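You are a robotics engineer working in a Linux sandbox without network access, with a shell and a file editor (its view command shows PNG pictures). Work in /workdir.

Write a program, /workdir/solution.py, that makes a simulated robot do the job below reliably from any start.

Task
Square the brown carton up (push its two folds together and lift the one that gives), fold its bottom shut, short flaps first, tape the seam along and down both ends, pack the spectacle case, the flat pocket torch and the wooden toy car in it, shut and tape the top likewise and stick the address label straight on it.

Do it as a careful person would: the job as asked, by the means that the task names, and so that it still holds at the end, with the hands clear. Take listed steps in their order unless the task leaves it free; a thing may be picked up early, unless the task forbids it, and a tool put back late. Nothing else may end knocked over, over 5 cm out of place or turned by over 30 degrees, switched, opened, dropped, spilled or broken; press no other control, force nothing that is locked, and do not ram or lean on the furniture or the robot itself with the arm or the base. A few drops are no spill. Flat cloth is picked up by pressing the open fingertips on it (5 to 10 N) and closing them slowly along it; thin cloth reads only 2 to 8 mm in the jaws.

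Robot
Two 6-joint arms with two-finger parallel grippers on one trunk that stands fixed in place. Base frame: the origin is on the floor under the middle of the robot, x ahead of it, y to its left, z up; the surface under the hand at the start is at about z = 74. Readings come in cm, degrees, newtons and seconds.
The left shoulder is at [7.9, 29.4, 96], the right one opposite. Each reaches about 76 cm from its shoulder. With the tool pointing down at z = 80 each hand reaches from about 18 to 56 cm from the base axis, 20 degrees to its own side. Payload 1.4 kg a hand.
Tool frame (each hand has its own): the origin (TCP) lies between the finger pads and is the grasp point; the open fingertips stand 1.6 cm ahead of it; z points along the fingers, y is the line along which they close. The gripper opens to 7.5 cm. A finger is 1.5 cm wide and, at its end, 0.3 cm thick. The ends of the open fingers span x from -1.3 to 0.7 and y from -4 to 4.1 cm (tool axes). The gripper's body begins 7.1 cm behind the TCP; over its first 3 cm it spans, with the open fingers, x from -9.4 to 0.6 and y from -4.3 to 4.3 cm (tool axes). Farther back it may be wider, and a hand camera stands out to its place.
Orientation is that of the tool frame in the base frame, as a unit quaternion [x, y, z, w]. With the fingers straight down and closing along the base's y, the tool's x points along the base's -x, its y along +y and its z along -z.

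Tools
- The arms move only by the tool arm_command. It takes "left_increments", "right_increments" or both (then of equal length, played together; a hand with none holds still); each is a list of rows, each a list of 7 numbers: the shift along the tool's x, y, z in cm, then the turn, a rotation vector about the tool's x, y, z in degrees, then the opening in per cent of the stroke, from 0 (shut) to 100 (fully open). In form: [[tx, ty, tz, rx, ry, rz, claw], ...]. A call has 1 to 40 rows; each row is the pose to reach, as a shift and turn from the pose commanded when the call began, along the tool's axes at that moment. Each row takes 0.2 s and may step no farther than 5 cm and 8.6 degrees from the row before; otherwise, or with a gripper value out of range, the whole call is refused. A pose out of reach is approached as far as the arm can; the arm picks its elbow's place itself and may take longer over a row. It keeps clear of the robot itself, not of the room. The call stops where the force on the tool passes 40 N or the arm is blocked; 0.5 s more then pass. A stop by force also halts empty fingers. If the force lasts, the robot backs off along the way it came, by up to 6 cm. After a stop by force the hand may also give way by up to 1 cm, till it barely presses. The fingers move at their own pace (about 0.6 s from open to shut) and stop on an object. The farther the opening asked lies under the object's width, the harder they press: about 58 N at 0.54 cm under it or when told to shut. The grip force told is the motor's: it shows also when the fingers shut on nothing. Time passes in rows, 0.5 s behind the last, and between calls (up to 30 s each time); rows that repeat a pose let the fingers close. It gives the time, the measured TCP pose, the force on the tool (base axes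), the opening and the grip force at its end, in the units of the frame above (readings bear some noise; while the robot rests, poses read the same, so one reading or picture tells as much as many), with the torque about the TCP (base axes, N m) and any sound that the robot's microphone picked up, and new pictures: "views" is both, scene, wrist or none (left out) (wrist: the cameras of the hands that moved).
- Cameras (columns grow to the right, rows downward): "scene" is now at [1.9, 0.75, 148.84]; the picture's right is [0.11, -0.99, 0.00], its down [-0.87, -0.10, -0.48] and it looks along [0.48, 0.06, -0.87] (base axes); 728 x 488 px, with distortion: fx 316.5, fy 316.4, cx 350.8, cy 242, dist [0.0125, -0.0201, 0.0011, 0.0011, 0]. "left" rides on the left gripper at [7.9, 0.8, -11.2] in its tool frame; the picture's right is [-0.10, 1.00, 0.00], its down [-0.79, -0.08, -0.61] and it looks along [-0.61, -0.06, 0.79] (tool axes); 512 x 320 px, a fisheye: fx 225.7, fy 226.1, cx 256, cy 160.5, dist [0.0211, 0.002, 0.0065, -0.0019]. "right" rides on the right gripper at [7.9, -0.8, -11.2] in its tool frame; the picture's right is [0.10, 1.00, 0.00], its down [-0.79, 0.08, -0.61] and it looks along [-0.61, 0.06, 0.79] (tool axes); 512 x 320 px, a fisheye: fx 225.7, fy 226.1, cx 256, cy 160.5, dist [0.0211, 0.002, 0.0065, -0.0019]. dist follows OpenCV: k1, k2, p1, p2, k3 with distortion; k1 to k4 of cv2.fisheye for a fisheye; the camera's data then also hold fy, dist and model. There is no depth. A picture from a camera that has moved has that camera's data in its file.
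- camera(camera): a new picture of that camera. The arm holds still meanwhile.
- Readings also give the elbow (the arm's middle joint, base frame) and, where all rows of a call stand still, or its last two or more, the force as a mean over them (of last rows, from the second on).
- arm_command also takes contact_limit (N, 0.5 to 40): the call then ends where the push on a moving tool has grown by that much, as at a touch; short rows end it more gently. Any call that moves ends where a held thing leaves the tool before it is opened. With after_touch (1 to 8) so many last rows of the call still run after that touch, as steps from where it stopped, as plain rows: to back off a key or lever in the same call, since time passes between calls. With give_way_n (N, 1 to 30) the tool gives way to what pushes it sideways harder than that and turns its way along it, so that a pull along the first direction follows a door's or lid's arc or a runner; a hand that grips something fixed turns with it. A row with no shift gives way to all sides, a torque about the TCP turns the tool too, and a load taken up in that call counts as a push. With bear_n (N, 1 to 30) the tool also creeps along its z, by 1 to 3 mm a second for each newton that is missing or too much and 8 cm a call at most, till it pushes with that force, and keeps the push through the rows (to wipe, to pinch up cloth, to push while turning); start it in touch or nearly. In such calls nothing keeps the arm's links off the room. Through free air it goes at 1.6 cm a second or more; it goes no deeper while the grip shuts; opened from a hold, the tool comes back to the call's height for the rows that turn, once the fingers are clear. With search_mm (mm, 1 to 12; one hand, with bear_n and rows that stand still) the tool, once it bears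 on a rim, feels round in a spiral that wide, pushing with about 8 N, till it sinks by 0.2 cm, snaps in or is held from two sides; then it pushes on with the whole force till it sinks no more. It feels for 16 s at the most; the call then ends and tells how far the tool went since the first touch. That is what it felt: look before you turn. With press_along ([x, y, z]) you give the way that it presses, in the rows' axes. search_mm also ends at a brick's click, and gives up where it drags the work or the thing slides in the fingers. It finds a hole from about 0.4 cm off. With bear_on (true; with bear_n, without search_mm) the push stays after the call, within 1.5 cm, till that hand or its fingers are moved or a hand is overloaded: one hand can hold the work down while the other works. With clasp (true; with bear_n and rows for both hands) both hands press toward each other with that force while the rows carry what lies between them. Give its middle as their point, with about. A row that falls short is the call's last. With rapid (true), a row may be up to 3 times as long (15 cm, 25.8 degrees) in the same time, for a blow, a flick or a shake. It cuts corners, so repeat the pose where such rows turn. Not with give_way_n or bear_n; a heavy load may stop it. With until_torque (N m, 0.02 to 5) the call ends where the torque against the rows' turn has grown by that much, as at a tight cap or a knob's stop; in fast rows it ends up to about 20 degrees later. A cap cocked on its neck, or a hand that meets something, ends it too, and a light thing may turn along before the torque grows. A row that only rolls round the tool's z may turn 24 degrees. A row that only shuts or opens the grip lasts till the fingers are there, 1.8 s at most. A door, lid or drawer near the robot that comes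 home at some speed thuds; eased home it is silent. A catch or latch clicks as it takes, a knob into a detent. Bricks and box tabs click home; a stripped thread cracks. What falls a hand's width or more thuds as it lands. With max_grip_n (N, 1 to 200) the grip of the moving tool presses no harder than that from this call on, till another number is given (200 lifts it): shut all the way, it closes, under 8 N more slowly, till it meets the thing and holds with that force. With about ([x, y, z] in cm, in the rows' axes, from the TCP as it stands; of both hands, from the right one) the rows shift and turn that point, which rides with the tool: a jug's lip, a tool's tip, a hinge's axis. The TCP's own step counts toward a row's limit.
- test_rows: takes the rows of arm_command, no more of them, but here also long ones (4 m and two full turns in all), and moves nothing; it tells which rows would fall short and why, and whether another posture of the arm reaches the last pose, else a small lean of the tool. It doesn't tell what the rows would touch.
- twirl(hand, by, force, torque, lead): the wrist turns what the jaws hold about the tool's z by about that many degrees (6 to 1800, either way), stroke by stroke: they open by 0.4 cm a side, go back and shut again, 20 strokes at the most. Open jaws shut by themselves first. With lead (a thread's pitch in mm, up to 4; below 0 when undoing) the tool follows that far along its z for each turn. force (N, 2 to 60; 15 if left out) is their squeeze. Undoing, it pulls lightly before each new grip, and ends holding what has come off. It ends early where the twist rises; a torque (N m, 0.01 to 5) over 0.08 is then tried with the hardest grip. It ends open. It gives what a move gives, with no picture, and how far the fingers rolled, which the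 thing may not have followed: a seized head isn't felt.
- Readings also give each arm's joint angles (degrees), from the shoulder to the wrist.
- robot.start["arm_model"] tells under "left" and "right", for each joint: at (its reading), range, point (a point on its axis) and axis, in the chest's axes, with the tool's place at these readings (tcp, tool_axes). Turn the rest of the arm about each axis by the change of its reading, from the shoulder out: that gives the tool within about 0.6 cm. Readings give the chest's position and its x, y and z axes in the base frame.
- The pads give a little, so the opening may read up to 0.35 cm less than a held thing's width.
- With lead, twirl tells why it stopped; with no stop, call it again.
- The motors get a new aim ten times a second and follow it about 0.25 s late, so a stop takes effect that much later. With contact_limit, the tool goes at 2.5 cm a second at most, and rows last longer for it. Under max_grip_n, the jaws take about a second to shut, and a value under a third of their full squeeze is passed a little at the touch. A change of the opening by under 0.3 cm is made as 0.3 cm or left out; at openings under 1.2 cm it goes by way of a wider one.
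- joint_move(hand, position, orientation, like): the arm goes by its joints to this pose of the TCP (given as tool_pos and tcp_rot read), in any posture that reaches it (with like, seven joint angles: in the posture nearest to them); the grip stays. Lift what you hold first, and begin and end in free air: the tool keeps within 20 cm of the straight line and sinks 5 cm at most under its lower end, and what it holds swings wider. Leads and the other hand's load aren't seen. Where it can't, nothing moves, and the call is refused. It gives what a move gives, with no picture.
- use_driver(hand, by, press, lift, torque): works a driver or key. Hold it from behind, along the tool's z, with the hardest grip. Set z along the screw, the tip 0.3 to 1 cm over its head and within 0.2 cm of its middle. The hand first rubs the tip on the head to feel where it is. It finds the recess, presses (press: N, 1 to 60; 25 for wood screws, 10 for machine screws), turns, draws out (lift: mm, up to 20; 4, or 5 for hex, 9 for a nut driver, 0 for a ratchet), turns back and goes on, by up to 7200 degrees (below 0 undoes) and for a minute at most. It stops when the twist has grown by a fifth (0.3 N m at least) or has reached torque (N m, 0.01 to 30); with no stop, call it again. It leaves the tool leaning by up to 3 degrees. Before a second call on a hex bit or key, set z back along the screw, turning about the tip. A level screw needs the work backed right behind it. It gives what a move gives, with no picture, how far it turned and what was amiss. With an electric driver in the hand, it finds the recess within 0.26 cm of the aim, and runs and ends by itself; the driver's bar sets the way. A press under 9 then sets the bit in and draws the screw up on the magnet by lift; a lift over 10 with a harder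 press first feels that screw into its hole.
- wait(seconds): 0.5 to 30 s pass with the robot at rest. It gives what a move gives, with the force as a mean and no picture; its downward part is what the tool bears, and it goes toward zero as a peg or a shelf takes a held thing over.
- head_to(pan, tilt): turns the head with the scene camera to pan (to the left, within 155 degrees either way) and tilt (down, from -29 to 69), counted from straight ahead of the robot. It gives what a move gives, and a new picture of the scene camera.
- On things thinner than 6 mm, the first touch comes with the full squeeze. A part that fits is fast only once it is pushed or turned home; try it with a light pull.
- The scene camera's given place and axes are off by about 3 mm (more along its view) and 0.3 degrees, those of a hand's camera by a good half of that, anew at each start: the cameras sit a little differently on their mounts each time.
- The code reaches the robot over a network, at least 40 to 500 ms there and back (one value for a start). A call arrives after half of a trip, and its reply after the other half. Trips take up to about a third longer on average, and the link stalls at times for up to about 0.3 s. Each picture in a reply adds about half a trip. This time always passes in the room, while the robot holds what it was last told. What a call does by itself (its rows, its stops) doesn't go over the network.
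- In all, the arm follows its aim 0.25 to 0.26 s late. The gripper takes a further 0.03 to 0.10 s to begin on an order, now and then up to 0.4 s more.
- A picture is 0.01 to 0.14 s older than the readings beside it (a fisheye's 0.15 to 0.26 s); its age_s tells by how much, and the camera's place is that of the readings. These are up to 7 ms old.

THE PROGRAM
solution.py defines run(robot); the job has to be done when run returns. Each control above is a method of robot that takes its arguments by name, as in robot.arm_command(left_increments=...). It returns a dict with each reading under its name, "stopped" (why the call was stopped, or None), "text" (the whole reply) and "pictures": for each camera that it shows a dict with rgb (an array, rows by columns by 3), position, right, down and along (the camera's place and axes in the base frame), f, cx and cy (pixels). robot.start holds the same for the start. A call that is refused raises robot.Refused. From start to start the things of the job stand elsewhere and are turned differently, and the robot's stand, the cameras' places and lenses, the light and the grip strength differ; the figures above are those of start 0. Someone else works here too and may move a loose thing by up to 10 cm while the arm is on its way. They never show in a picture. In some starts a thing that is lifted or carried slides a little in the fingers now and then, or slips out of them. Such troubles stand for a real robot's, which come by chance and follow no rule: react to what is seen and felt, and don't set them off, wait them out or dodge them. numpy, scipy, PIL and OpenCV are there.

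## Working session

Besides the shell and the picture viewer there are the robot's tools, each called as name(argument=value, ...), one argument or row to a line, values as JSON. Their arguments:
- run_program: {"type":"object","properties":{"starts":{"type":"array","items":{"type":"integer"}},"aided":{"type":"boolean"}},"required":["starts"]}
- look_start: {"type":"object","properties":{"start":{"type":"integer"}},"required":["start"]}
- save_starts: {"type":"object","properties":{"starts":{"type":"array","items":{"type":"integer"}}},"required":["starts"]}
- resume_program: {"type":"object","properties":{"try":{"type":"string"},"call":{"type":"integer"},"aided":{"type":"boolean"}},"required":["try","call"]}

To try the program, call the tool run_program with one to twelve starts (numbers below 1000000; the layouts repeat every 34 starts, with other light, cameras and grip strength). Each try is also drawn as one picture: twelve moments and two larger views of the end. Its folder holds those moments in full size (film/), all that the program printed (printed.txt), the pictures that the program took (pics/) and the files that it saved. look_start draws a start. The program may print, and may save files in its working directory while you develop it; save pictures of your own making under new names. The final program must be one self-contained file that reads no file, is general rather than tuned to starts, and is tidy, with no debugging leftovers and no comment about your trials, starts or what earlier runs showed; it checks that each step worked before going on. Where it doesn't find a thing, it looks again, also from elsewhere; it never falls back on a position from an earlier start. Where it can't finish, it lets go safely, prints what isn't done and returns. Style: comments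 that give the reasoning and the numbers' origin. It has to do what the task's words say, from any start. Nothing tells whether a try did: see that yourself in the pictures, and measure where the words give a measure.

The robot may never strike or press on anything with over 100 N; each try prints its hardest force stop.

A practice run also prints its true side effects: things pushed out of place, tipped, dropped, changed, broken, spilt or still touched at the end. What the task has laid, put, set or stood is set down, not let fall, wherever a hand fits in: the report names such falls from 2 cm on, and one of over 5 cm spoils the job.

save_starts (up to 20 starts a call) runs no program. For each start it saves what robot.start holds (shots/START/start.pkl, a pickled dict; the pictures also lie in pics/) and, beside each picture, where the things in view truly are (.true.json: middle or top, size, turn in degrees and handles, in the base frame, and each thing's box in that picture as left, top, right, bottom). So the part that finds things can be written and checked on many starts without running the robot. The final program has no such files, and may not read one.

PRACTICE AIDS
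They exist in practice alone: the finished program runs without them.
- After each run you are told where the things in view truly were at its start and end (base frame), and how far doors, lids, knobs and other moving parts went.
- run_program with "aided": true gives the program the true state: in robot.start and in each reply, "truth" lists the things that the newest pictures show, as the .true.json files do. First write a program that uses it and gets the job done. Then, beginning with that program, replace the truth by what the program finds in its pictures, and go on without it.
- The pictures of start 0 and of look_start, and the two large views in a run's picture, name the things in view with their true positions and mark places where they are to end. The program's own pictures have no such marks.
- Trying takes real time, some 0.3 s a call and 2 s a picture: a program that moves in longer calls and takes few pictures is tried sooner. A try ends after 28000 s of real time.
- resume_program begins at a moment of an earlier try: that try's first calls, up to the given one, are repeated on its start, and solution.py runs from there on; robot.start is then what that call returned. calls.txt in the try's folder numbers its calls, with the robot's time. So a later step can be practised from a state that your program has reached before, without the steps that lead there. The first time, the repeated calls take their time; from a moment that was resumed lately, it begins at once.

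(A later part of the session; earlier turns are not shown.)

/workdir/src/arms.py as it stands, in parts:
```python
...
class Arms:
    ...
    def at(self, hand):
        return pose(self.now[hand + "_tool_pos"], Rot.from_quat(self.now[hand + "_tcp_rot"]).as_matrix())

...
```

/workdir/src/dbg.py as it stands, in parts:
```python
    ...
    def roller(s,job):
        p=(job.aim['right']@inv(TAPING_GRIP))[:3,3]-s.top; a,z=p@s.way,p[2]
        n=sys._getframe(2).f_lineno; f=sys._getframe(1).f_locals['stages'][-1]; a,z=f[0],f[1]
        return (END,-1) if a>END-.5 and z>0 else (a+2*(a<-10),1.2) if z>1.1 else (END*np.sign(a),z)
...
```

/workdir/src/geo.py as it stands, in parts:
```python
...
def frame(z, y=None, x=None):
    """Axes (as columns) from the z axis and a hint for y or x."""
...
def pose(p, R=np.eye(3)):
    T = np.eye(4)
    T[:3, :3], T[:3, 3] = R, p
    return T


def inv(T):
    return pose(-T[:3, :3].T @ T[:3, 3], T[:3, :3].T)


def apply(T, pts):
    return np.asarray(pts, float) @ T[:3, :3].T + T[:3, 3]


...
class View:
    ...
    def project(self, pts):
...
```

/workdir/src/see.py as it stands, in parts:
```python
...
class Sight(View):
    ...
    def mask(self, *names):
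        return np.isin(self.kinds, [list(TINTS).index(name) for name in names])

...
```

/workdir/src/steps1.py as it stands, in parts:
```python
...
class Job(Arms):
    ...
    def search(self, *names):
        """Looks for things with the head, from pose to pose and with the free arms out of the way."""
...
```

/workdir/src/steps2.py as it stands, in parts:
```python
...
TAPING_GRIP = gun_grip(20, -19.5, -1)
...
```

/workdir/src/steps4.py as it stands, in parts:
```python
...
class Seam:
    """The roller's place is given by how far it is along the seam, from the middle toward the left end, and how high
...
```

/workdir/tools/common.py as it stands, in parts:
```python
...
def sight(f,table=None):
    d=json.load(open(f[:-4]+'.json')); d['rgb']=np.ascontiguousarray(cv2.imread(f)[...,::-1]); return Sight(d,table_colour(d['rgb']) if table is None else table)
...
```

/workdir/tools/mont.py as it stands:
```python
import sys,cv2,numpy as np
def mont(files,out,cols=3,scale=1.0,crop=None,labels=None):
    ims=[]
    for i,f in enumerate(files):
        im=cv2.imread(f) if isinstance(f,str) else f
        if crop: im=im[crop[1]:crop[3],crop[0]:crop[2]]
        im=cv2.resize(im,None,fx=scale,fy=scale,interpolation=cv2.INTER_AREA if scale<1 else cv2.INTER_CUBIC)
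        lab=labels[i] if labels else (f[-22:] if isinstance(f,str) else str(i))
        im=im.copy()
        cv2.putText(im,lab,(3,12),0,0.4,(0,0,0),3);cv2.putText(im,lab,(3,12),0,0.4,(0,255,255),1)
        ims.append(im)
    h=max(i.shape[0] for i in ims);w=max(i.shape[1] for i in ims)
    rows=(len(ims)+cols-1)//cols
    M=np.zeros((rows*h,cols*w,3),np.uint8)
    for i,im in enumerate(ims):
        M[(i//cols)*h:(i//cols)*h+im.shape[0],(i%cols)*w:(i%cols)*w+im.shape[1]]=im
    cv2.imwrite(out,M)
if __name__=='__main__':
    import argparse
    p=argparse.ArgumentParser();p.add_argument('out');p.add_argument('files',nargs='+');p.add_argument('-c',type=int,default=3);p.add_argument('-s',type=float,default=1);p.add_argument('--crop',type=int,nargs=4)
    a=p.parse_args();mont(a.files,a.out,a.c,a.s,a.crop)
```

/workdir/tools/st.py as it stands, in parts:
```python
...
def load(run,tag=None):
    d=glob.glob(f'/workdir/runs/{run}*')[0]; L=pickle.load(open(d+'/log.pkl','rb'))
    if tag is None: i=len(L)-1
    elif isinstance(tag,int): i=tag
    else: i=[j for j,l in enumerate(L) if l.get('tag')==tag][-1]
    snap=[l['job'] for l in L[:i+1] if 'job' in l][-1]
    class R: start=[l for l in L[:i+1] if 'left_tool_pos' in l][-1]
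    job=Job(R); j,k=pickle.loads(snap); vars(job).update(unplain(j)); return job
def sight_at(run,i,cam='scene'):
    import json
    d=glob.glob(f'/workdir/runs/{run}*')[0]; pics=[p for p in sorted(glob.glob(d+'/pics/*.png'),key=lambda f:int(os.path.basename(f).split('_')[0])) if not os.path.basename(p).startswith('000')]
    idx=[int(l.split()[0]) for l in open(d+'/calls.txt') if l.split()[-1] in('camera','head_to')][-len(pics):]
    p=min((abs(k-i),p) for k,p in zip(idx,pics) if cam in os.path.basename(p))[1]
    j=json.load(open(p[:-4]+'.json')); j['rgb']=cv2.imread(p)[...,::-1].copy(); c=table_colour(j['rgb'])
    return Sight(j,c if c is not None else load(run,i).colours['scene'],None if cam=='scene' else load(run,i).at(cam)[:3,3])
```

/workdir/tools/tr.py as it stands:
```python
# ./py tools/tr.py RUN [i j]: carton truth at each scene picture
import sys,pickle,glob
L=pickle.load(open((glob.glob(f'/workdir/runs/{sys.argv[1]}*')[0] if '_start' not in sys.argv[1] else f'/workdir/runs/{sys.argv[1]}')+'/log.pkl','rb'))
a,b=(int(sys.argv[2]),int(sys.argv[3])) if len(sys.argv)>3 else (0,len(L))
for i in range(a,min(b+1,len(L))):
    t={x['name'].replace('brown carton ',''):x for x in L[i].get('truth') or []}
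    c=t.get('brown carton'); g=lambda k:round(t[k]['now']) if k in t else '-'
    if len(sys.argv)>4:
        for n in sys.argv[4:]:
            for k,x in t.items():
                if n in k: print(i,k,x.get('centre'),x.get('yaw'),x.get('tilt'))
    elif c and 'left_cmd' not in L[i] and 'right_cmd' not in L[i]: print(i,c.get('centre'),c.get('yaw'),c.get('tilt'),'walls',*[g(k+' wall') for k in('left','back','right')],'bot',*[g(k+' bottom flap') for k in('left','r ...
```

View /tmp/m.png

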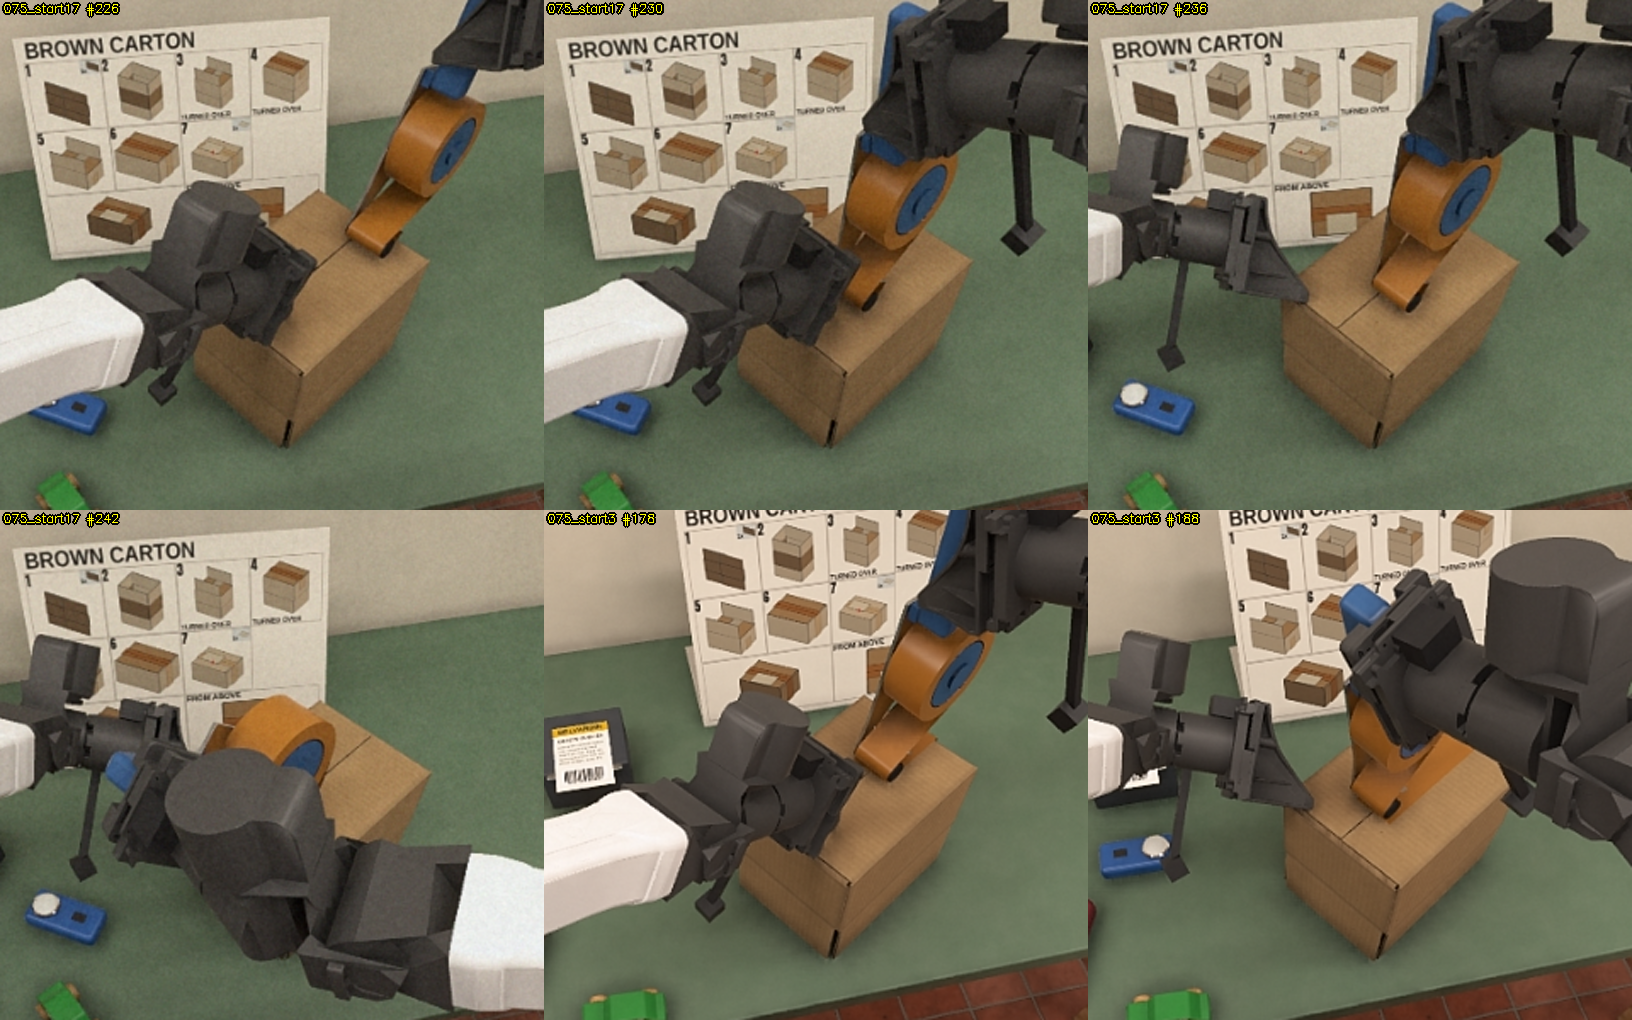

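```bash
cd /workdir && cat tools/tape.py; ls runs | tail -42 | tr '\n' ' '; ./py tools/tr.py 075_start17 226 243 "bottom flap" | head -20
```

```text
# ./py tools/tape.py RUN i j : roller (read, true) in the seam frame; true is relative to the true carton
import sys
exec(open('/workdir/tools/st.py').read())
from scipy.optimize import least_squares
run=sys.argv[1]; a,b=int(sys.argv[2]),int(sys.argv[3]); L=pickle.load(open(f'/workdir/runs/{run}/log.pkl','rb')); job=load(run,a); seam=Seam(job.carton)
B=np.column_stack([seam.way,cross(Z,seam.way),Z]); MID=vec(-14.15,5,0); HANDLE=vec(-8.85,-1.8,0)
for l in L:
    g={x['name']:x for x in l.get('truth') or []}.get('blue tape gun')
    if g and abs(g.get('tilt',0))<2 and g['centre'][2]<78 and 'handles' in g: HANDLE=rot(Z,-g['yaw'])@(vec(*g['handles'][0])-vec(*g['centre'])); break
def true_gun(g,G):
    def f(r):
        R=Rot.from_rotvec(r).as_matrix()@G[:3,:3]
        return [*((R@HANDLE-(vec(*g['handles'][0])-vec(*g['centre'])))/0.05),(acos(R[2,2])-g.get('tilt',0))/0.4,wrap(bearing(R[:,0])-g['yaw'])/0.4*min(1,3*np.hypot(*R[:2,0])),*(r/0.2)]
    R=Rot.from_rotvec(least_squares(f,np.zeros(3)).x).as_matrix()@G[:3,:3]
    return pose(vec(*g['centre'])-R@MID,R)
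for i in range(a,b+1):
    l=L[i]
    if 'right_tool_pos' not in l: continue
    job.now=l; G=job.at('right')@inv(TAPING_GRIP); t={x['name']:x for x in l.get('truth') or []}; g=t.get('blue tape gun'); c=t.get('brown carton')
    s=f"{i} {'LR'['right_cmd' in l]} roller {(G[:3,3]-seam.top)@B} lean {90-acos(G[:3,0]@seam.way):.0f} F {(job.force('right')@B).round()}"
    if g and c and 'handles' in g:
        T=true_gun(g,G); box=(vec(*c['centre'])-job.carton.side(3)[0])@B; dy=wrap(c['yaw']-bearing(job.carton.seam),180); p=(T[:3,3]-seam.top)@B-box*[1,1,0]; p[1]-=p[0]*sin(dy)
        s+=f" TRUE {p} lean {90-acos(T[:3,0]@seam.way):.0f} yaw {90-acos(T[:3,2]@seam.way):.0f} tip {90-acos(T[2,2]):.0f} box {box[:2]} {dy:.0f}"
    print(s,f"L {job.tip('left')[2]-seam.top[2]:.1f} {job.force('left')[2]:.0f}",l['text'].partition('heard:')[2].split('\n')[0])
067_start3 068_start3 069_start0 069_start1 069_start14 069_start3 069_start8 069_start9 070_start0 070_start1 070_start2 070_start7 070_start8 070_start9 071_start0 071_start1 071_start2 071_start8 072_start0 072_start1 072_start17 072_start20 072_start22 072_start3 072_start8 072_start9 073_start3 074_start0 074_start1 074_start17 074_start20 074_start22 074_start3 074_start8 075_start0 075_start1 075_start17 075_start20 075_start22 075_start3 075_start7 075_start9 226 left bottom flap [42.7, -17.1, 91.8] None None
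226 front bottom flap [43.1, -25.4, 92.2] None None
226 back bottom flap [50.0, -20.9, 92.3] None None
226 right bottom flap [50.4, -29.2, 91.8] None None
227 left bottom flap [42.8, -17.1, 91.8] None None
227 front bottom flap [43.1, -25.3, 92.2] None None
227 back bottom flap [50.0, -20.9, 92.2] None None
227 right bottom flap [50.4, -29.1, 91.8] None None
228 left bottom flap [42.8, -17.1, 91.8] None None
228 front bottom flap [43.1, -25.3, 92.2] None None
228 back bottom flap [50.0, -20.9, 92.2] None None
229 left bottom flap [42.8, -17.1, 91.8] None None
229 front bottom flap [43.1, -25.3, 92.2] None None
229 back bottom flap [50.0, -20.9, 92.2] None None
230 left bottom flap [42.8, -17.1, 91.8] None None
230 front bottom flap [43.1, -25.3, 92.2] None None
230 back bottom flap [50.0, -20.9, 92.3] None None
231 left bottom flap [42.8, -17.1, 91.8] None None
231 front bottom flap [43.1, -25.3, 92.2] None None
231 back bottom flap [50.1, -20.9, 92.3] None None
```

```bash
cd /workdir && cat > tools/taperips.py <<'E'
# every move with the gun in contact: true lateral, lean and whether it ripped
import sys,subprocess,re,glob,os,pickle
for d in sorted(glob.glob('/workdir/runs/07[2-9]_*')+glob.glob('/workdir/runs/064_*')):
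    run=os.path.basename(d)
    if len(sys.argv)>1 and not run.startswith(sys.argv[1]): continue
    if not os.path.exists(d+'/log.pkl'): continue
    L=pickle.load(open(d+'/log.pkl','rb'))
    ends=[i for i,l in enumerate(L) if l.get('tag')=='draw_tape']
    for e in ends:
        a=max([i for i,l in enumerate(L[:e]) if l.get('tag')=='press_long_flaps'] or [max(0,e-45)])+2
        out=subprocess.run(['/workdir/py','/workdir/tools/tape.py',run,str(a),str(e)],capture_output=True,text=True).stdout
        last=None; cells=[]
        for l in out.split('\n'):
            m=re.search(r'^(\d+) R .*TRUE \[\s*(\S+)\s+(\S+)\s+(\S+?)\s*\] lean (\S+) yaw (\S+) tip (\S+)',l)
            if not m: continue
            s,n,z=map(float,m.groups()[1:4]); rip='rip' in l.split(' L ')[-1]; snap='snap' in l
            if last is None or abs(s-last[0])+abs(z-last[1])>1.5 or rip or snap:
                cells.append(f"{s:.0f},{z:.0f}:{n:+.1f}/{m.group(5)}/t{m.group(7)}"+('R' if rip else '')+('S' if snap else '')); last=(s,z)
        print(run,a,' '.join(cells))
E
./py tools/taperips.py
```

```text
064_start3 2 -46,-16:+10.7/-21/t90 -46,-12:+11.2/-22/t87 -16,-4:-0.8/10/t-2 -13,-5:-1.0/7/t-2R -13,-1:-0.7/9/t-2 -13,-0:-0.4/9/t-2R -12,0:-0.9/10/t-2 -9,1:-0.3/16/t-1 -3,1:-1.9/-3/t-4R 2,1:-1.3/-9/t-3R 5,1:-2.0/-22/t-4R 7,1:-2.0/-36/t-5R 8,1:-1.4/-49/t-4R 15,-1:-1.6/-44/t-3R 12,-1:-1.6/-48/t-4R 12,-5:-1.7/-48/t-4R 12,-5:-1.9/-41/t-4S 18,7:-2.0/-19/t-4
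072_start17 282 -14,-5:+0.6/17/t2 -12,-6:+0.1/11/t1R -12,-2:+0.7/17/t1 -12,1:+0.6/18/t1 -9,2:+1.1/22/t2 -1,1:-0.2/5/t-0RS 3,1:+0.6/-3/t2R 4,1:+0.3/-18/t2R 6,1:+0.6/-32/t3R 12,0:-0.0/-45/t2R 13,-2:-0.9/-44/t1R 13,-5:-0.0/-47/t2R 13,-5:+0.1/-39/t3S 19,4:+0.0/-18/t1
072_start17 331 -14,-5:+0.6/17/t2 -12,-6:-0.1/11/t1R -12,-1:+0.4/16/t2 -12,1:+0.6/19/t1 -9,2:+1.0/23/t2 -1,1:-0.2/5/t-1RS 4,1:+1.0/-3/t3R 4,1:+0.6/-17/t3R 6,1:+0.7/-33/t3R 12,1:-0.0/-47/t3R 13,-1:-0.1/-47/t3 13,-2:-1.2/-44/t1R 13,-5:-0.4/-47/t2R 13,-5:-0.1/-40/t3S 19,4:+0.6/-17/t4
072_start17 379 -14,-5:+0.9/17/t4 -13,-6:+0.5/11/t2 -13,-2:+1.0/16/t3 -12,-0:+1.0/17/t3 -10,2:+1.6/22/t4 -1,1:-0.1/5/t0R 3,1:+1.0/-3/t3R 6,1:+1.2/-32/t4 12,1:+0.6/-46/t3S 13,-1:+0.6/-48/t3 13,-2:-0.6/-43/t1R 13,-5:+0.1/-47/t2R 13,-5:+0.4/-40/t3S 19,4:+1.1/-17/t4
072_start3 146 -16,-5:-0.7/11/t-2 -12,-5:-1.3/8/t-2 -12,-1:-1.0/9/t-2 -12,0:-0.9/10/t-2 -9,1:-0.5/15/t-1 -3,1:-1.7/-2/t-4 2,1:-1.4/-8/t-3 5,0:-2.9/-22/t-2 4,-0:-2.9/-37/t-1 1,-1:-4.6/-49/t-3 -1,-2:-4.8/-53/t-3 -2,-5:-5.1/-55/t-2 -1,-6:-4.0/-41/t-3 1,-6:-4.3/-16/t-4 1,6:-3.2/1/t-3
074_start20 197 -13,-7:-1.6/8/t-2 -12,-3:-1.9/8/t-2 -13,-1:-1.7/8/t-3 -12,-1:-1.7/8/t-3R -12,1:-1.7/9/t-3R -9,1:-1.0/14/t-2 -8,1:-1.2/12/t-2R -5,1:-1.7/-4/t-2R -0,1:-1.0/-12/t-0R 3,1:-1.4/-26/t2R 5,1:-1.3/-41/t3R 6,1:-2.1/-55/t3 9,1:-2.4/-57/t3 6,1:-1.5/-61/t3 4,1:-1.6/-69/t2R 2,1:-2.4/-57/t-1 15,4:-2.5/-5/t-1S
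074_start20 255 -17,-7:-1.0/9/t-1 -12,-7:-1.4/8/t-1 -12,-3:-1.4/7/t-2R -12,-2:-1.4/7/t-1 -12,1:-1.5/8/t-2R -8,1:-0.8/14/t-1 -8,1:-0.6/13/t-1R -4,1:-1.1/-4/t-1R 1,1:-0.7/-11/t1R 4,1:-1.2/-26/t2R 5,1:-1.0/-41/t4R 7,1:-1.7/-55/t4R 9,1:-2.1/-57/t3R 8,1:-1.9/-60/t3R 6,1:-1.4/-61/t3 4,1:-1.3/-69/t3R 3,1:-1.5/-62/t1R 2,1:-2.6/-51/t-1R 16,4:-2.6/-4/t0S
074_start20 315 -12,-7:-1.1/7/t-2 -12,-3:-1.3/7/t-2R -13,-2:-1.1/7/t-2 -12,-0:-1.1/7/t-2R -12,1:-1.5/9/t-2 -9,1:-1.0/12/t-2 -8,1:-0.9/12/t-1R -4,1:-1.2/-4/t-1R 1,1:-0.4/-11/t1R 3,1:-1.0/-26/t2R 5,1:-0.7/-41/t4R 7,1:-1.8/-55/t3 10,1:-1.9/-57/t3R 8,1:-1.8/-60/t3R 6,1:-1.2/-61/t3 3,1:-1.2/-70/t3R 2,1:-1.8/-57/t-0R 16,4:-1.6/-4/t1S
074_start3 201 -16,-5:-1.0/10/t-2 -13,-5:-1.3/7/t-2R -13,-2:-0.9/10/t-2 -12,0:-1.1/11/t-2RS -9,1:-0.6/15/t-1 -9,1:-1.0/13/t-2R -3,1:-1.5/-2/t-3R 2,1:-1.4/-8/t-3R 4,1:-2.6/-22/t-4 6,1:-2.4/-35/t-4 8,1:-2.2/-49/t-4RS 14,-1:-1.8/-45/t-2R 12,-1:-2.6/-48/t-4 13,-5:-2.4/-48/t-4 12,-5:-2.6/-40/t-4S 19,6:-2.7/-19/t-4
074_start3 253 -16,-5:-2.2/10/t-5 -13,-5:-2.3/7/t-5R -13,-2:-1.9/9/t-4 -12,1:-2.2/10/t-5 -11,1:-2.1/12/t-5R -9,2:-1.8/16/t-3 -9,1:-1.9/12/t-5R -3,1:-2.7/-2/t-6 2,1:-2.5/-9/t-6S 4,1:-3.7/-22/t-6 6,1:-3.6/-35/t-7 15,-1:-3.2/-45/t-4 13,-1:-3.9/-47/t-6 12,-5:-3.7/-48/t-6 14,-4:-4.4/-21/t-7 14,-3:-4.6/-3/t-7 18,7:-3.9/-2/t-6
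074_start3 309 -12,-5:-1.2/8/t-2R -13,-1:-0.7/10/t-2R -12,0:-1.1/11/t-3R -9,1:-0.7/15/t-1 -9,1:-1.0/13/t-3R -3,1:-1.5/-2/t-3R 2,1:-1.5/-9/t-3R 5,1:-2.5/-22/t-4 6,1:-2.3/-36/t-4 8,1:-2.1/-49/t-4RS 15,-1:-2.4/-44/t-3R 13,-2:-2.8/-47/t-4 12,-5:-2.5/-48/t-4 13,-6:-2.6/-40/t-4S 19,6:-2.9/-19/t-4
075_start17 214 -14,-5:+1.2/17/t2 -12,-6:+0.5/11/t0 -13,-2:+1.1/16/t1 -12,-0:+0.9/17/t1 -12,1:+0.9/18/t1 -10,1:+1.4/22/t2 -8,1:+1.1/17/t0 -1,1:+0.7/5/t0 3,1:+1.2/-3/t1 6,1:+1.3/-33/t2 8,1:+1.2/-48/t2 10,1:+1.0/-48/t2 13,-0:+0.9/-45/t2 13,-2:+0.1/-45/t1R 13,-5:+0.7/-47/t2 14,-5:+0.7/-40/t2R 16,-5:+0.3/-26/t2 18,-4:-0.4/-19/t1 19,-4:-0.8/-11/t0 20,-2:-0.6/3/t-0 22,5:+0.7/1/t3S
075_start3 165 -16,-5:-0.2/11/t-1 -13,-5:-0.5/8/t-3R -13,-1:-0.3/10/t-2 -13,-1:-0.3/10/t-2R -11,1:-0.2/11/t-3R -9,1:+0.3/16/t-1 -9,1:-0.2/13/t-2R -3,1:-0.5/-2/t-3R 2,1:-0.9/-9/t-4R 5,1:-1.4/-21/t-4R 7,1:-1.5/-35/t-5R 8,1:-0.7/-49/t-4R 10,1:-0.7/-49/t-4R 13,-1:-0.8/-45/t-4 13,-1:-1.6/-46/t-5R 13,-5:-0.9/-48/t-4R 13,-5:-1.1/-40/t-4S 19,7:-1.4/-19/t-4
```

```bash
cd /workdir && sed -n 1,156p src/see.py
```

```text
# ---------------------------------------------------------------- seeing
# Colours as log(red / green) and log(blue / green), less those of the table. That cancels the
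# light and the camera's cast: what is left varies by about 0.03.
TINTS = {"table": (0, 0), "card": (0.4, -0.16), "tape": (0.6, -0.5), "red": (0.98, 0.28), "blue": (-0.22, 0.55),
         "lime": (-0.6, -0.5), "grey": (0.17, 0.17), "floor": (0.7, 0)}


def log_colours(rgb):
    c = np.log(cv2.GaussianBlur(rgb, (0, 0), 0.8).astype(np.float32) + 4)
    return np.dstack([c[..., 0] - c[..., 1], c[..., 2] - c[..., 1], c[..., 1]])


def table_colour(rgb):
    """The colour of the dull green table, or None if hardly any of it shows."""
    c = log_colours(rgb)
    green = (np.abs(c[..., 0] + 0.18) < 0.15) & (np.abs(c[..., 1] + 0.3) < 0.2)
    return np.median(c[green], 0) if green.mean() > 0.03 else None


def corners(block):
    return apply(block.T, np.array(list(itertools.product((-1, 1), repeat=3))) * block.half)


def prism(T, outline, low, high):
    """The points of an outline in the xy plane of T, at two heights."""
    return apply(T, [[x, y, z] for x, y in outline for z in (low, high)])


def oblong(length, width, round_by=0.0):
    return [(i * (length / 2 - a), j * (width / 2 - b)) for i in (-1, 1) for j in (-1, 1)
            for a, b in ((round_by, 0), (0, round_by))]


def circle(x, y, radius):
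    return [(x + radius * cos(a), y + radius * sin(a)) for a in range(0, 360, 20)]


def lying(x, y, yaw):
    return pose([x, y, TABLE], rot(Z, yaw))


def grown(mask, by):
    return cv2.dilate(mask.astype(np.uint8), cv2.getStructuringElement(cv2.MORPH_ELLIPSE, (2 * by + 1,) * 2)) > 0


class Sight(View):
    """A view whose pixels are sorted by colour. Things are found by fitting their outlines to these."""

    def __init__(self, pic, table, tcp=None):
        super().__init__(pic)
        self.tcp = tcp  # of the hand that carries the camera
        c = log_colours(self.rgb) - table
        self.light = c[..., 2]
        self.kinds = np.argmin([np.hypot(c[..., 0] - a, c[..., 1] - b) for a, b in TINTS.values()], 0)
        # The fingers are so dark that their tint means nothing.
        self.kinds[self.light < -2.0] = list(TINTS).index("grey")

    def mask(self, *names):
        return np.isin(self.kinds, [list(TINTS).index(name) for name in names])

    def draw(self, solids, window=None, zoom=1):
        """The silhouette of convex solids, each given by its points, within a window (x, y, width, height)."""
        x, y, w, h = window or (0, 0, *self.kinds.shape[::-1])
        canvas = np.zeros((h * zoom, w * zoom), np.uint8)
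        px = ((self.project(np.vstack(solids)) - (x, y) + 0.5) * zoom - 0.5) * 16
        for part in np.split(px.round().astype(np.int32), np.cumsum([len(s) for s in solids])[:-1]):
            cv2.fillConvexPoly(canvas, cv2.convexHull(part), 1, shift=4)
        return canvas

    def behind(self, spheres, margin=1.5):
        """The pixels that these balls may cover."""
        cube = np.array([unit(d) for d in itertools.product((-1, 0, 1), repeat=3) if any(d)])
        ahead = [b for b in spheres if (b[:3] - self.T[:3, 3]) @ self.T[:3, 2] > b[3] + margin]
        return self.draw([b[:3] + (b[3] + margin) * cube for b in ahead]) > 0 if ahead else self.kinds < 0

    def blobs(self, mask, z, least):
        """The middles, on the level z, of the three largest patches that cover at least so many square cm."""
        _, _, stats, middles = cv2.connectedComponentsWithStats(mask.astype(np.uint8))
        found = []
        for i in 1 + np.argsort(-stats[1:, 4])[:3]:
            p = self.on_plane(middles[i], z * Z)[0]
            if stats[i, 4] * (np.linalg.norm(p - self.T[:3, 3]) / self.K[0, 0]) ** 2 > least:
                found.append(p)
        return found

    def fit(self, score, solids, starts, spread):
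        """The parameters whose silhouette gathers the most score (1 for the thing, -1 against it, 0 unknown).

        The search begins at the best of the starts; what the picture leaves open stays there. Also gives
        the shares of the silhouette that speak for it and against it.
        """
        score, spread = score.astype(np.float32), np.asarray(spread, float)
        start = np.asarray(max(starts, key=lambda p: score[self.draw(solids(*p)) > 0].sum()), float)
        window = cv2.boundingRect(grown(self.draw(solids(*start)), 25).astype(np.uint8))
        x, y, w, h = window
        if not w:
            return start, 0.0, 1.0
        zoom = 3 if w * h < 12000 else 2
        fine = cv2.resize(score[y:y + h, x:x + w], None, fx=zoom, fy=zoom)

        def loss(p):
            inside = self.draw(solids(*p), window, zoom)
            return 5 * np.sum(((p - start) / spread) ** 2) - cv2.mean(fine, inside)[0] * cv2.countNonZero(inside) / zoom**2

        best = start
        for size in (1, -0.5, 0.25):
            simplex = np.vstack([best, best + np.diag(spread * size)])
            options = dict(initial_simplex=simplex, xatol=0.05, fatol=0.5, maxfev=70 * len(start))
            best = minimize(loss, best, method="Nelder-Mead", options=options).x
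        inside = fine[self.draw(solids(*best), window, zoom) > 0]
        return (best, np.mean(inside > 0.5), np.mean(inside < -0.5)) if len(inside) else (start, 0.0, 1.0)

    def search(self, score, solids, seeds, yaws, least, long=False):
        """The pose on the table of a thing whose solids(pose) lie round one of the seeds, or None.

        A hand is tilted by some degrees against its reading. To its camera the table then seems tilted, which would
        misplace a long thing by 3 cm if it were not fitted too.
        """
        def seen(x, y, yaw, *tilt):
            T = lying(x, y, yaw)
            return solids(pose(self.tcp, from_rotvec([*tilt, 0])) @ shifted(T, -self.tcp) if tilt else T)

        count = 5 if long and self.fisheye else 3
        for p in seeds:
            found, share, against = self.fit(score, seen, [(p[0], p[1], yaw, 0, 0)[:count] for yaw in yaws], (2, 2, 12, 3, 3)[:count])
            if share > least and against < max(0.12, 0.25 * share):
                return lying(*found[:3])
        return None

    def table(self):
        """The outline of the table top in the base frame."""
        solid = cv2.morphologyEx(self.mask("table").astype(np.uint8), cv2.MORPH_OPEN, np.ones((7, 7)))
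        hull = cv2.convexHull(cv2.findNonZero(solid))
        return cv2.convexHull(self.on_plane(hull[:, 0], TABLE * Z)[:, :2].astype(np.float32))


# The things to pack: colour and size.
GOODS = {"spectacle case": ("red", (14.8, 5.2, 3.4)), "wooden toy car": ("lime", (9.6, 4.9, 3.8)),
         "flat pocket torch": ("blue", (10.0, 5.0, 3.0))}


def good_solids(name, T):
    length, width, height = GOODS[name][1]
    if name == "wooden toy car":  # a low body between the wheels, with a cabin on it
        return [prism(T, oblong(9.2, 3.2), 1.0, 2.3), prism(T, oblong(3.4, 2.8), 2.3, height - 0.2)]
    return [prism(T, oblong(length, width, 0.7), 0.4, height - 0.4)]


def find_good(name, sight, allowed):
    # Closing the mask fills the highlights in, which are as pale as the table.
    own = ~grown(~grown(sight.mask(GOODS[name][0]) & allowed, 3), 3)
    seeds = sight.blobs(own, TABLE + 2, 12)
    return sight.search(own * 1.0 - (sight.mask("table") & ~own), partial(good_solids, name), seeds, range(0, 180, 15), 0.45)
```

```bash
cd /workdir && cat > /tmp/a.py <<'E'
exec(open('/workdir/tools/st.py').read())
from mont import mont
ims=[];labs=[]
for run,ids in(('075_start17',(226,228,230,236,238,240)),('075_start3',(176,178,180,186,188,190))):
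    for i in ids:
        job=load(run,i); s=sight_at(run,i); G=job.at('right')@inv(TAPING_GRIP); u,v=s.project(G[:3,3]).round().astype(int)
        d=glob.glob(f'/workdir/runs/{run}')[0]
        rgb=s.rgb if hasattr(s,'rgb') else None
        m=np.zeros(s.light.shape+(3,),np.uint8)
        m[s.mask('card')]=(60,120,160); m[s.mask('tape')]=(0,140,255); m[s.mask('table')]=(0,100,0); m[s.mask('blue')]=(255,0,0)
        l=np.clip((s.light-s.light[v-30:v+30,u-35:u+25].min())*90,0,255).astype(np.uint8)
        ims.append(np.vstack([m[v-30:v+30,u-35:u+25],cv2.cvtColor(l,cv2.COLOR_GRAY2BGR)[v-30:v+30,u-35:u+25]])); labs.append(str(i))
mont(ims,'/tmp/m.png',6,4,None,labs)
E
./py /tmp/a.py
```

```text
(no output)
```

View /tmp/m.png

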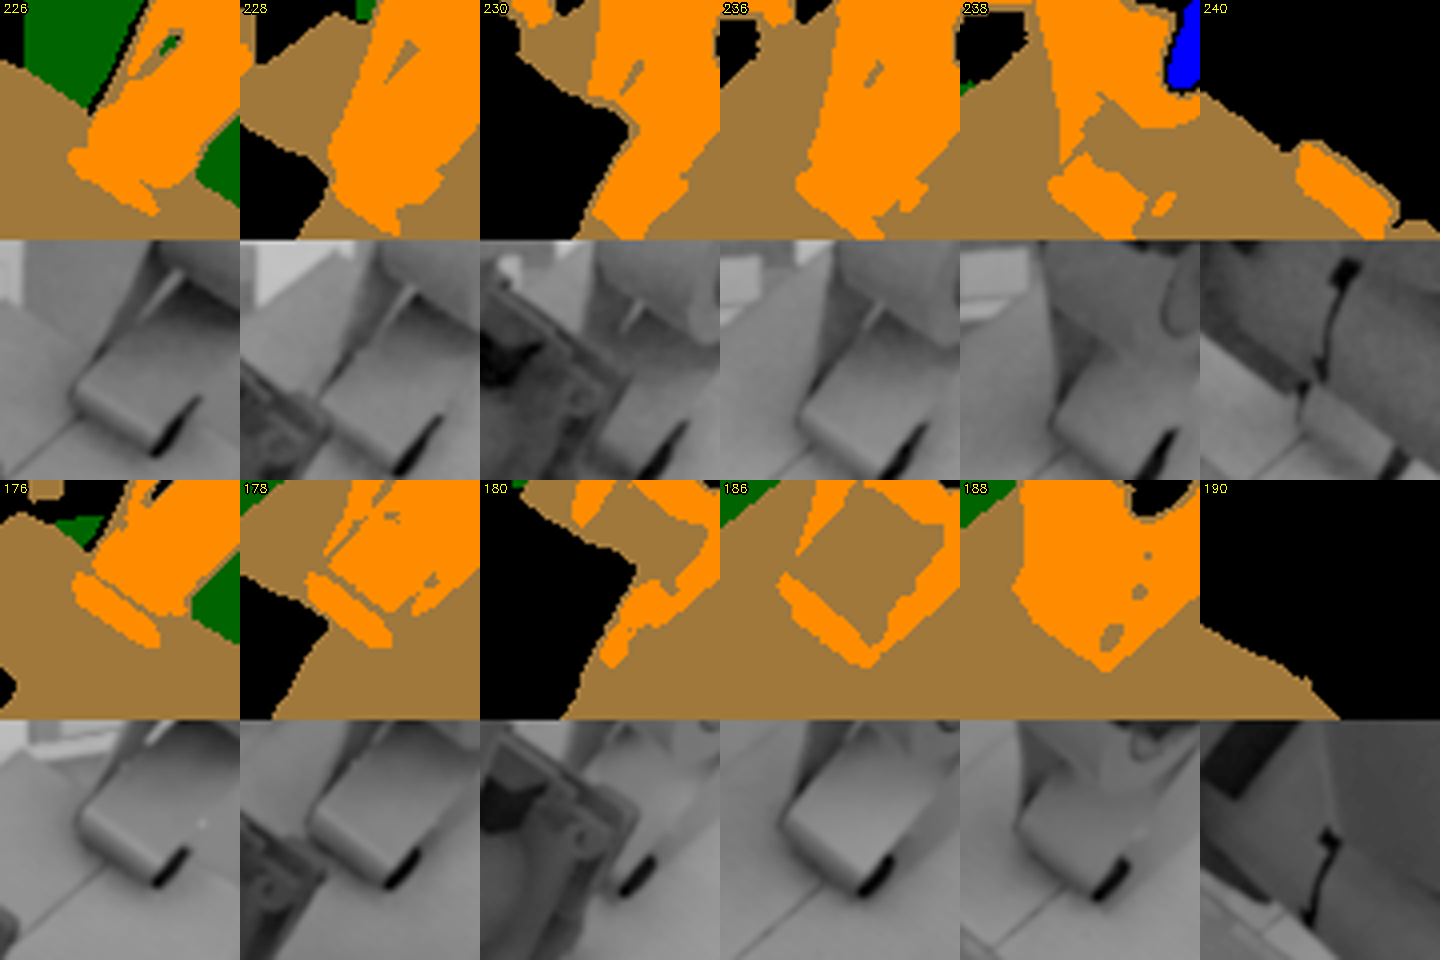

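```bash
cd /workdir && cat > /tmp/a.py <<'E'
exec(open('/workdir/tools/st.py').read())
import subprocess,re
def dark_line(sight, T, length, piece, allowed):
    xs, ys = np.arange(-length / 2, length / 2, 0.25), np.arange(-3.8, 3.8, 0.1)
    px = sight.project(apply(T, [[x, y, 0] for x in xs for y in ys])).reshape(len(xs), len(ys), 2).astype(np.float32)
    light, good = (cv2.remap(image.astype(np.float32), px, None, cv2.INTER_LINEAR) for image in (sight.light, allowed))
    depth = (np.minimum(light[:, :-16], light[:, 16:]) - light[:, 8:-8]) * (good[:, :-16] * good[:, 16:] > 0.99)
    depth = cv2.blur(depth, (3, int(4 * piece)), borderType=cv2.BORDER_CONSTANT).max(0)
    return ys[8 + depth.argmax()], depth.max()
for run,a,ids in(('075_start17',213,(226,228,230,236,238,240,242)),('075_start3',165,(176,178,180,186,188,190,192))):
    seam=Seam(load(run,a).carton)
    out=subprocess.run(['./py','tools/tape.py',run,str(a),str(ids[-1])],capture_output=True,text=True).stdout
    for i in ids:
        job=load(run,i); s=sight_at(run,i); along,h=seam.roller(job)
        R=frame(Z,x=seam.way)
        r=dark_line(s,pose(seam.top+(along+1)*seam.way+1.2*Z+2.4*R[:,1],R),9,2,s.mask('card','tape','table'))
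        l=dark_line(s,pose(seam.top+(along+7)*seam.way,R),8,4,s.mask('card'))
        t=[l for l in out.split('\n') if l.startswith(str(i-1)+' ')][0].split('TRUE')[1]
        print(run,i,'%.1f %.2f | %.1f %.3f | off %.1f'%(*r,*l,r[0]-l[0]),'true',t[:40])
E
./py /tmp/a.py
```

```text
075_start17 226 1.4 0.96 | -0.6 0.187 | off 2.0 true  [-7.6  1.1  1.3] lean 17 yaw -1 tip 0 b
075_start17 228 1.0 1.10 | 1.0 0.015 | off 0.0 true  [-1.4  0.7  1.2] lean 5 yaw 1 tip 0 box
075_start17 230 1.2 0.97 | -3.0 0.000 | off 4.2 true  [3.1 1.2 1.2] lean -3 yaw -0 tip 1 box 
075_start17 236 1.4 1.16 | -0.3 0.166 | off 1.7 true  [3.1 0.7 1.1] lean -3 yaw 3 tip 1 box [
075_start17 238 1.4 0.99 | -0.3 0.156 | off 1.7 true  [4.2 0.7 1.1] lean -18 yaw 2 tip 1 box 
075_start17 240 1.8 0.84 | -0.3 0.129 | off 2.1 true  [5.5 1.3 1.2] lean -33 yaw 2 tip 2 box 
075_start17 242 2.5 0.05 | -3.0 0.000 | off 5.5 true  [6.1 1.3 1.2] lean -48 yaw 1 tip 2 box 
075_start3 176 0.0 1.08 | -0.5 0.172 | off 0.5 true  [-8.7 -0.3  1.1] lean 8 yaw 1 tip -3 bo
075_start3 178 -0.1 1.13 | 2.9 0.001 | off -3.0 true  [-2.9 -0.5  1.2] lean -2 yaw 2 tip -3 b
075_start3 180 -0.5 1.04 | -3.0 0.000 | off 2.5 true  [ 2.2 -0.9  1.2] lean -9 yaw 2 tip -4 b
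075_start3 186 -0.3 1.04 | 0.1 0.185 | off -0.4 true  [ 2.5 -1.4  1.2] lean -8 yaw 4 tip -4 b
075_start3 188 -0.5 0.97 | 0.1 0.158 | off -0.6 true  [ 4.7 -1.4  1.2] lean -21 yaw 2 tip -4 
075_start3 190 -3.0 0.00 | -1.6 0.020 | off -1.4 true  [ 6.8 -1.5  1.3] lean -35 yaw 2 tip -5 
075_start3 192 -2.0 0.52 | -3.0 0.000 | off 1.0 true  [ 8.2 -0.7  1.2] lean -49 yaw 1 tip -4 
```

```bash
cd /workdir && sed -n 110,180p src/model.py; grep -n "clearance(" src/steps*.py src/dbg.py src/see.py; head -20 src/geo.py
```

```text
    def flap(self, k, angle, end=1):
        """Middle of a flap's crease, the way from there to its edge, and the way out of its outer face."""
        p, _, out, _ = self.side(k)
        up = end * self.axis
        crease = p + up * (HEIGHT / 2 - (0 if k % 2 else 0.4))
        return crease, up * cos(angle) - out * sin(angle), out * cos(angle) + up * sin(angle)

    def hinge(self, k, angle=None):
        """The frame of an upper flap: x runs along its crease, z from there toward its edge."""
        crease, edge, face = self.flap(k, self.upper[k] if angle is None else angle)
        return pose(crease + CARD / 2 * face, frame(edge, x=self.side(k)[1]))

    def folded(self, k, angle):
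        return self.but(upper=(*self.upper[:k], angle, *self.upper[k + 1:]))

    def on_flap(self, k, angle, reach, along=0.0, above=0.0):
        """A point on or above the outer face of an upper flap."""
        crease, edge, face = self.flap(k, angle)
        return crease + reach * edge + along * self.side(k)[1] + (CARD + above) * face

    def blocks(self, held=None):
        """The walls and the open flaps, without an upper flap that is held."""
        found = []
        for k in range(4):
            p, along, out, length = self.side(k)
            found.append(Block(pose(p + out * CARD / 2, frame(out, x=along)), (length, HEIGHT, CARD)))
            for end, angles in ((1, self.upper), (-1, self.lower)):
                if angles is not None and (end, k) != (1, held):
                    crease, edge, face = self.flap(k, angles[k], end)
                    middle = crease + edge * FLAP / 2 + face * CARD / 2
                    found.append(Block(pose(middle, frame(face, x=along)), (length, FLAP, CARD)))
        return found

    def panels(self):
        """The corners of each wall, open flap and shut end."""
        found = []
        for k in range(4):
            p, along, out, length = self.side(k)
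            ends = np.outer((-1, 1), along * length / 2)
            found.append(np.vstack([p + out * CARD + ends + e * self.axis * HEIGHT / 2 for e in (1, -1)]))
            for end, angles in ((1, self.upper), (-1, self.lower)):
                if angles is not None:
                    crease, edge, face = self.flap(k, angles[k], end)
                    found.append(np.vstack([crease + face * CARD + ends * 0.97 + r * edge for r in (0, FLAP)]))
        walls = np.vstack(found[::len(found) // 4])
        for end, angles in ((1, self.upper), (-1, self.lower)):
            if angles is None:
                found.append(walls[end * (walls - self.middle) @ self.axis > 0] + end * CARD * self.axis)
        return found

    def moved(self, shift=0 * Z, yaw=0.0):
        return self.but(T=shifted(turned(self.T, Z, yaw, self.middle), shift))

    def resting(self, above=0.0):
        """The same carton with its lowest point on the table, or so far above it."""
        return self.moved((TABLE + above - np.vstack(self.panels())[:, 2].min()) * Z)

    def hull(self):
        """Solid blocks round the body and round the flaps of each end, for moves through free air."""
        found = [Block(self.T, (LENGTH + 2 * CARD + WIDTH * abs(cos(self.shear)), WIDTH + 2 * CARD, HEIGHT))]
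        for end, angles in ((1, self.upper), (-1, self.lower)):
            if angles is not None:
                height = FLAP * max(0.05, max(cos(a) for a in angles))
                wider = 2 * FLAP * max(0, sin(-min(angles)))
                size = (2 * found[0].half[0] + wider, 2 * found[0].half[1] + wider, height)
                found.append(Block(self.T @ pose([0, 0, end * (HEIGHT + height) / 2]), size))
        return found
import itertools
import math
from collections import namedtuple
from functools import lru_cache, partial

import numpy as np
import cv2
from scipy.optimize import minimize
from scipy.spatial.transform import Rotation as Rot

X, Y, Z = np.eye(3)
HANDS = ("left", "right")


def vec(*v):
    return np.array(v, float)


def cos(deg):
    return math.cos(math.radians(deg))
```

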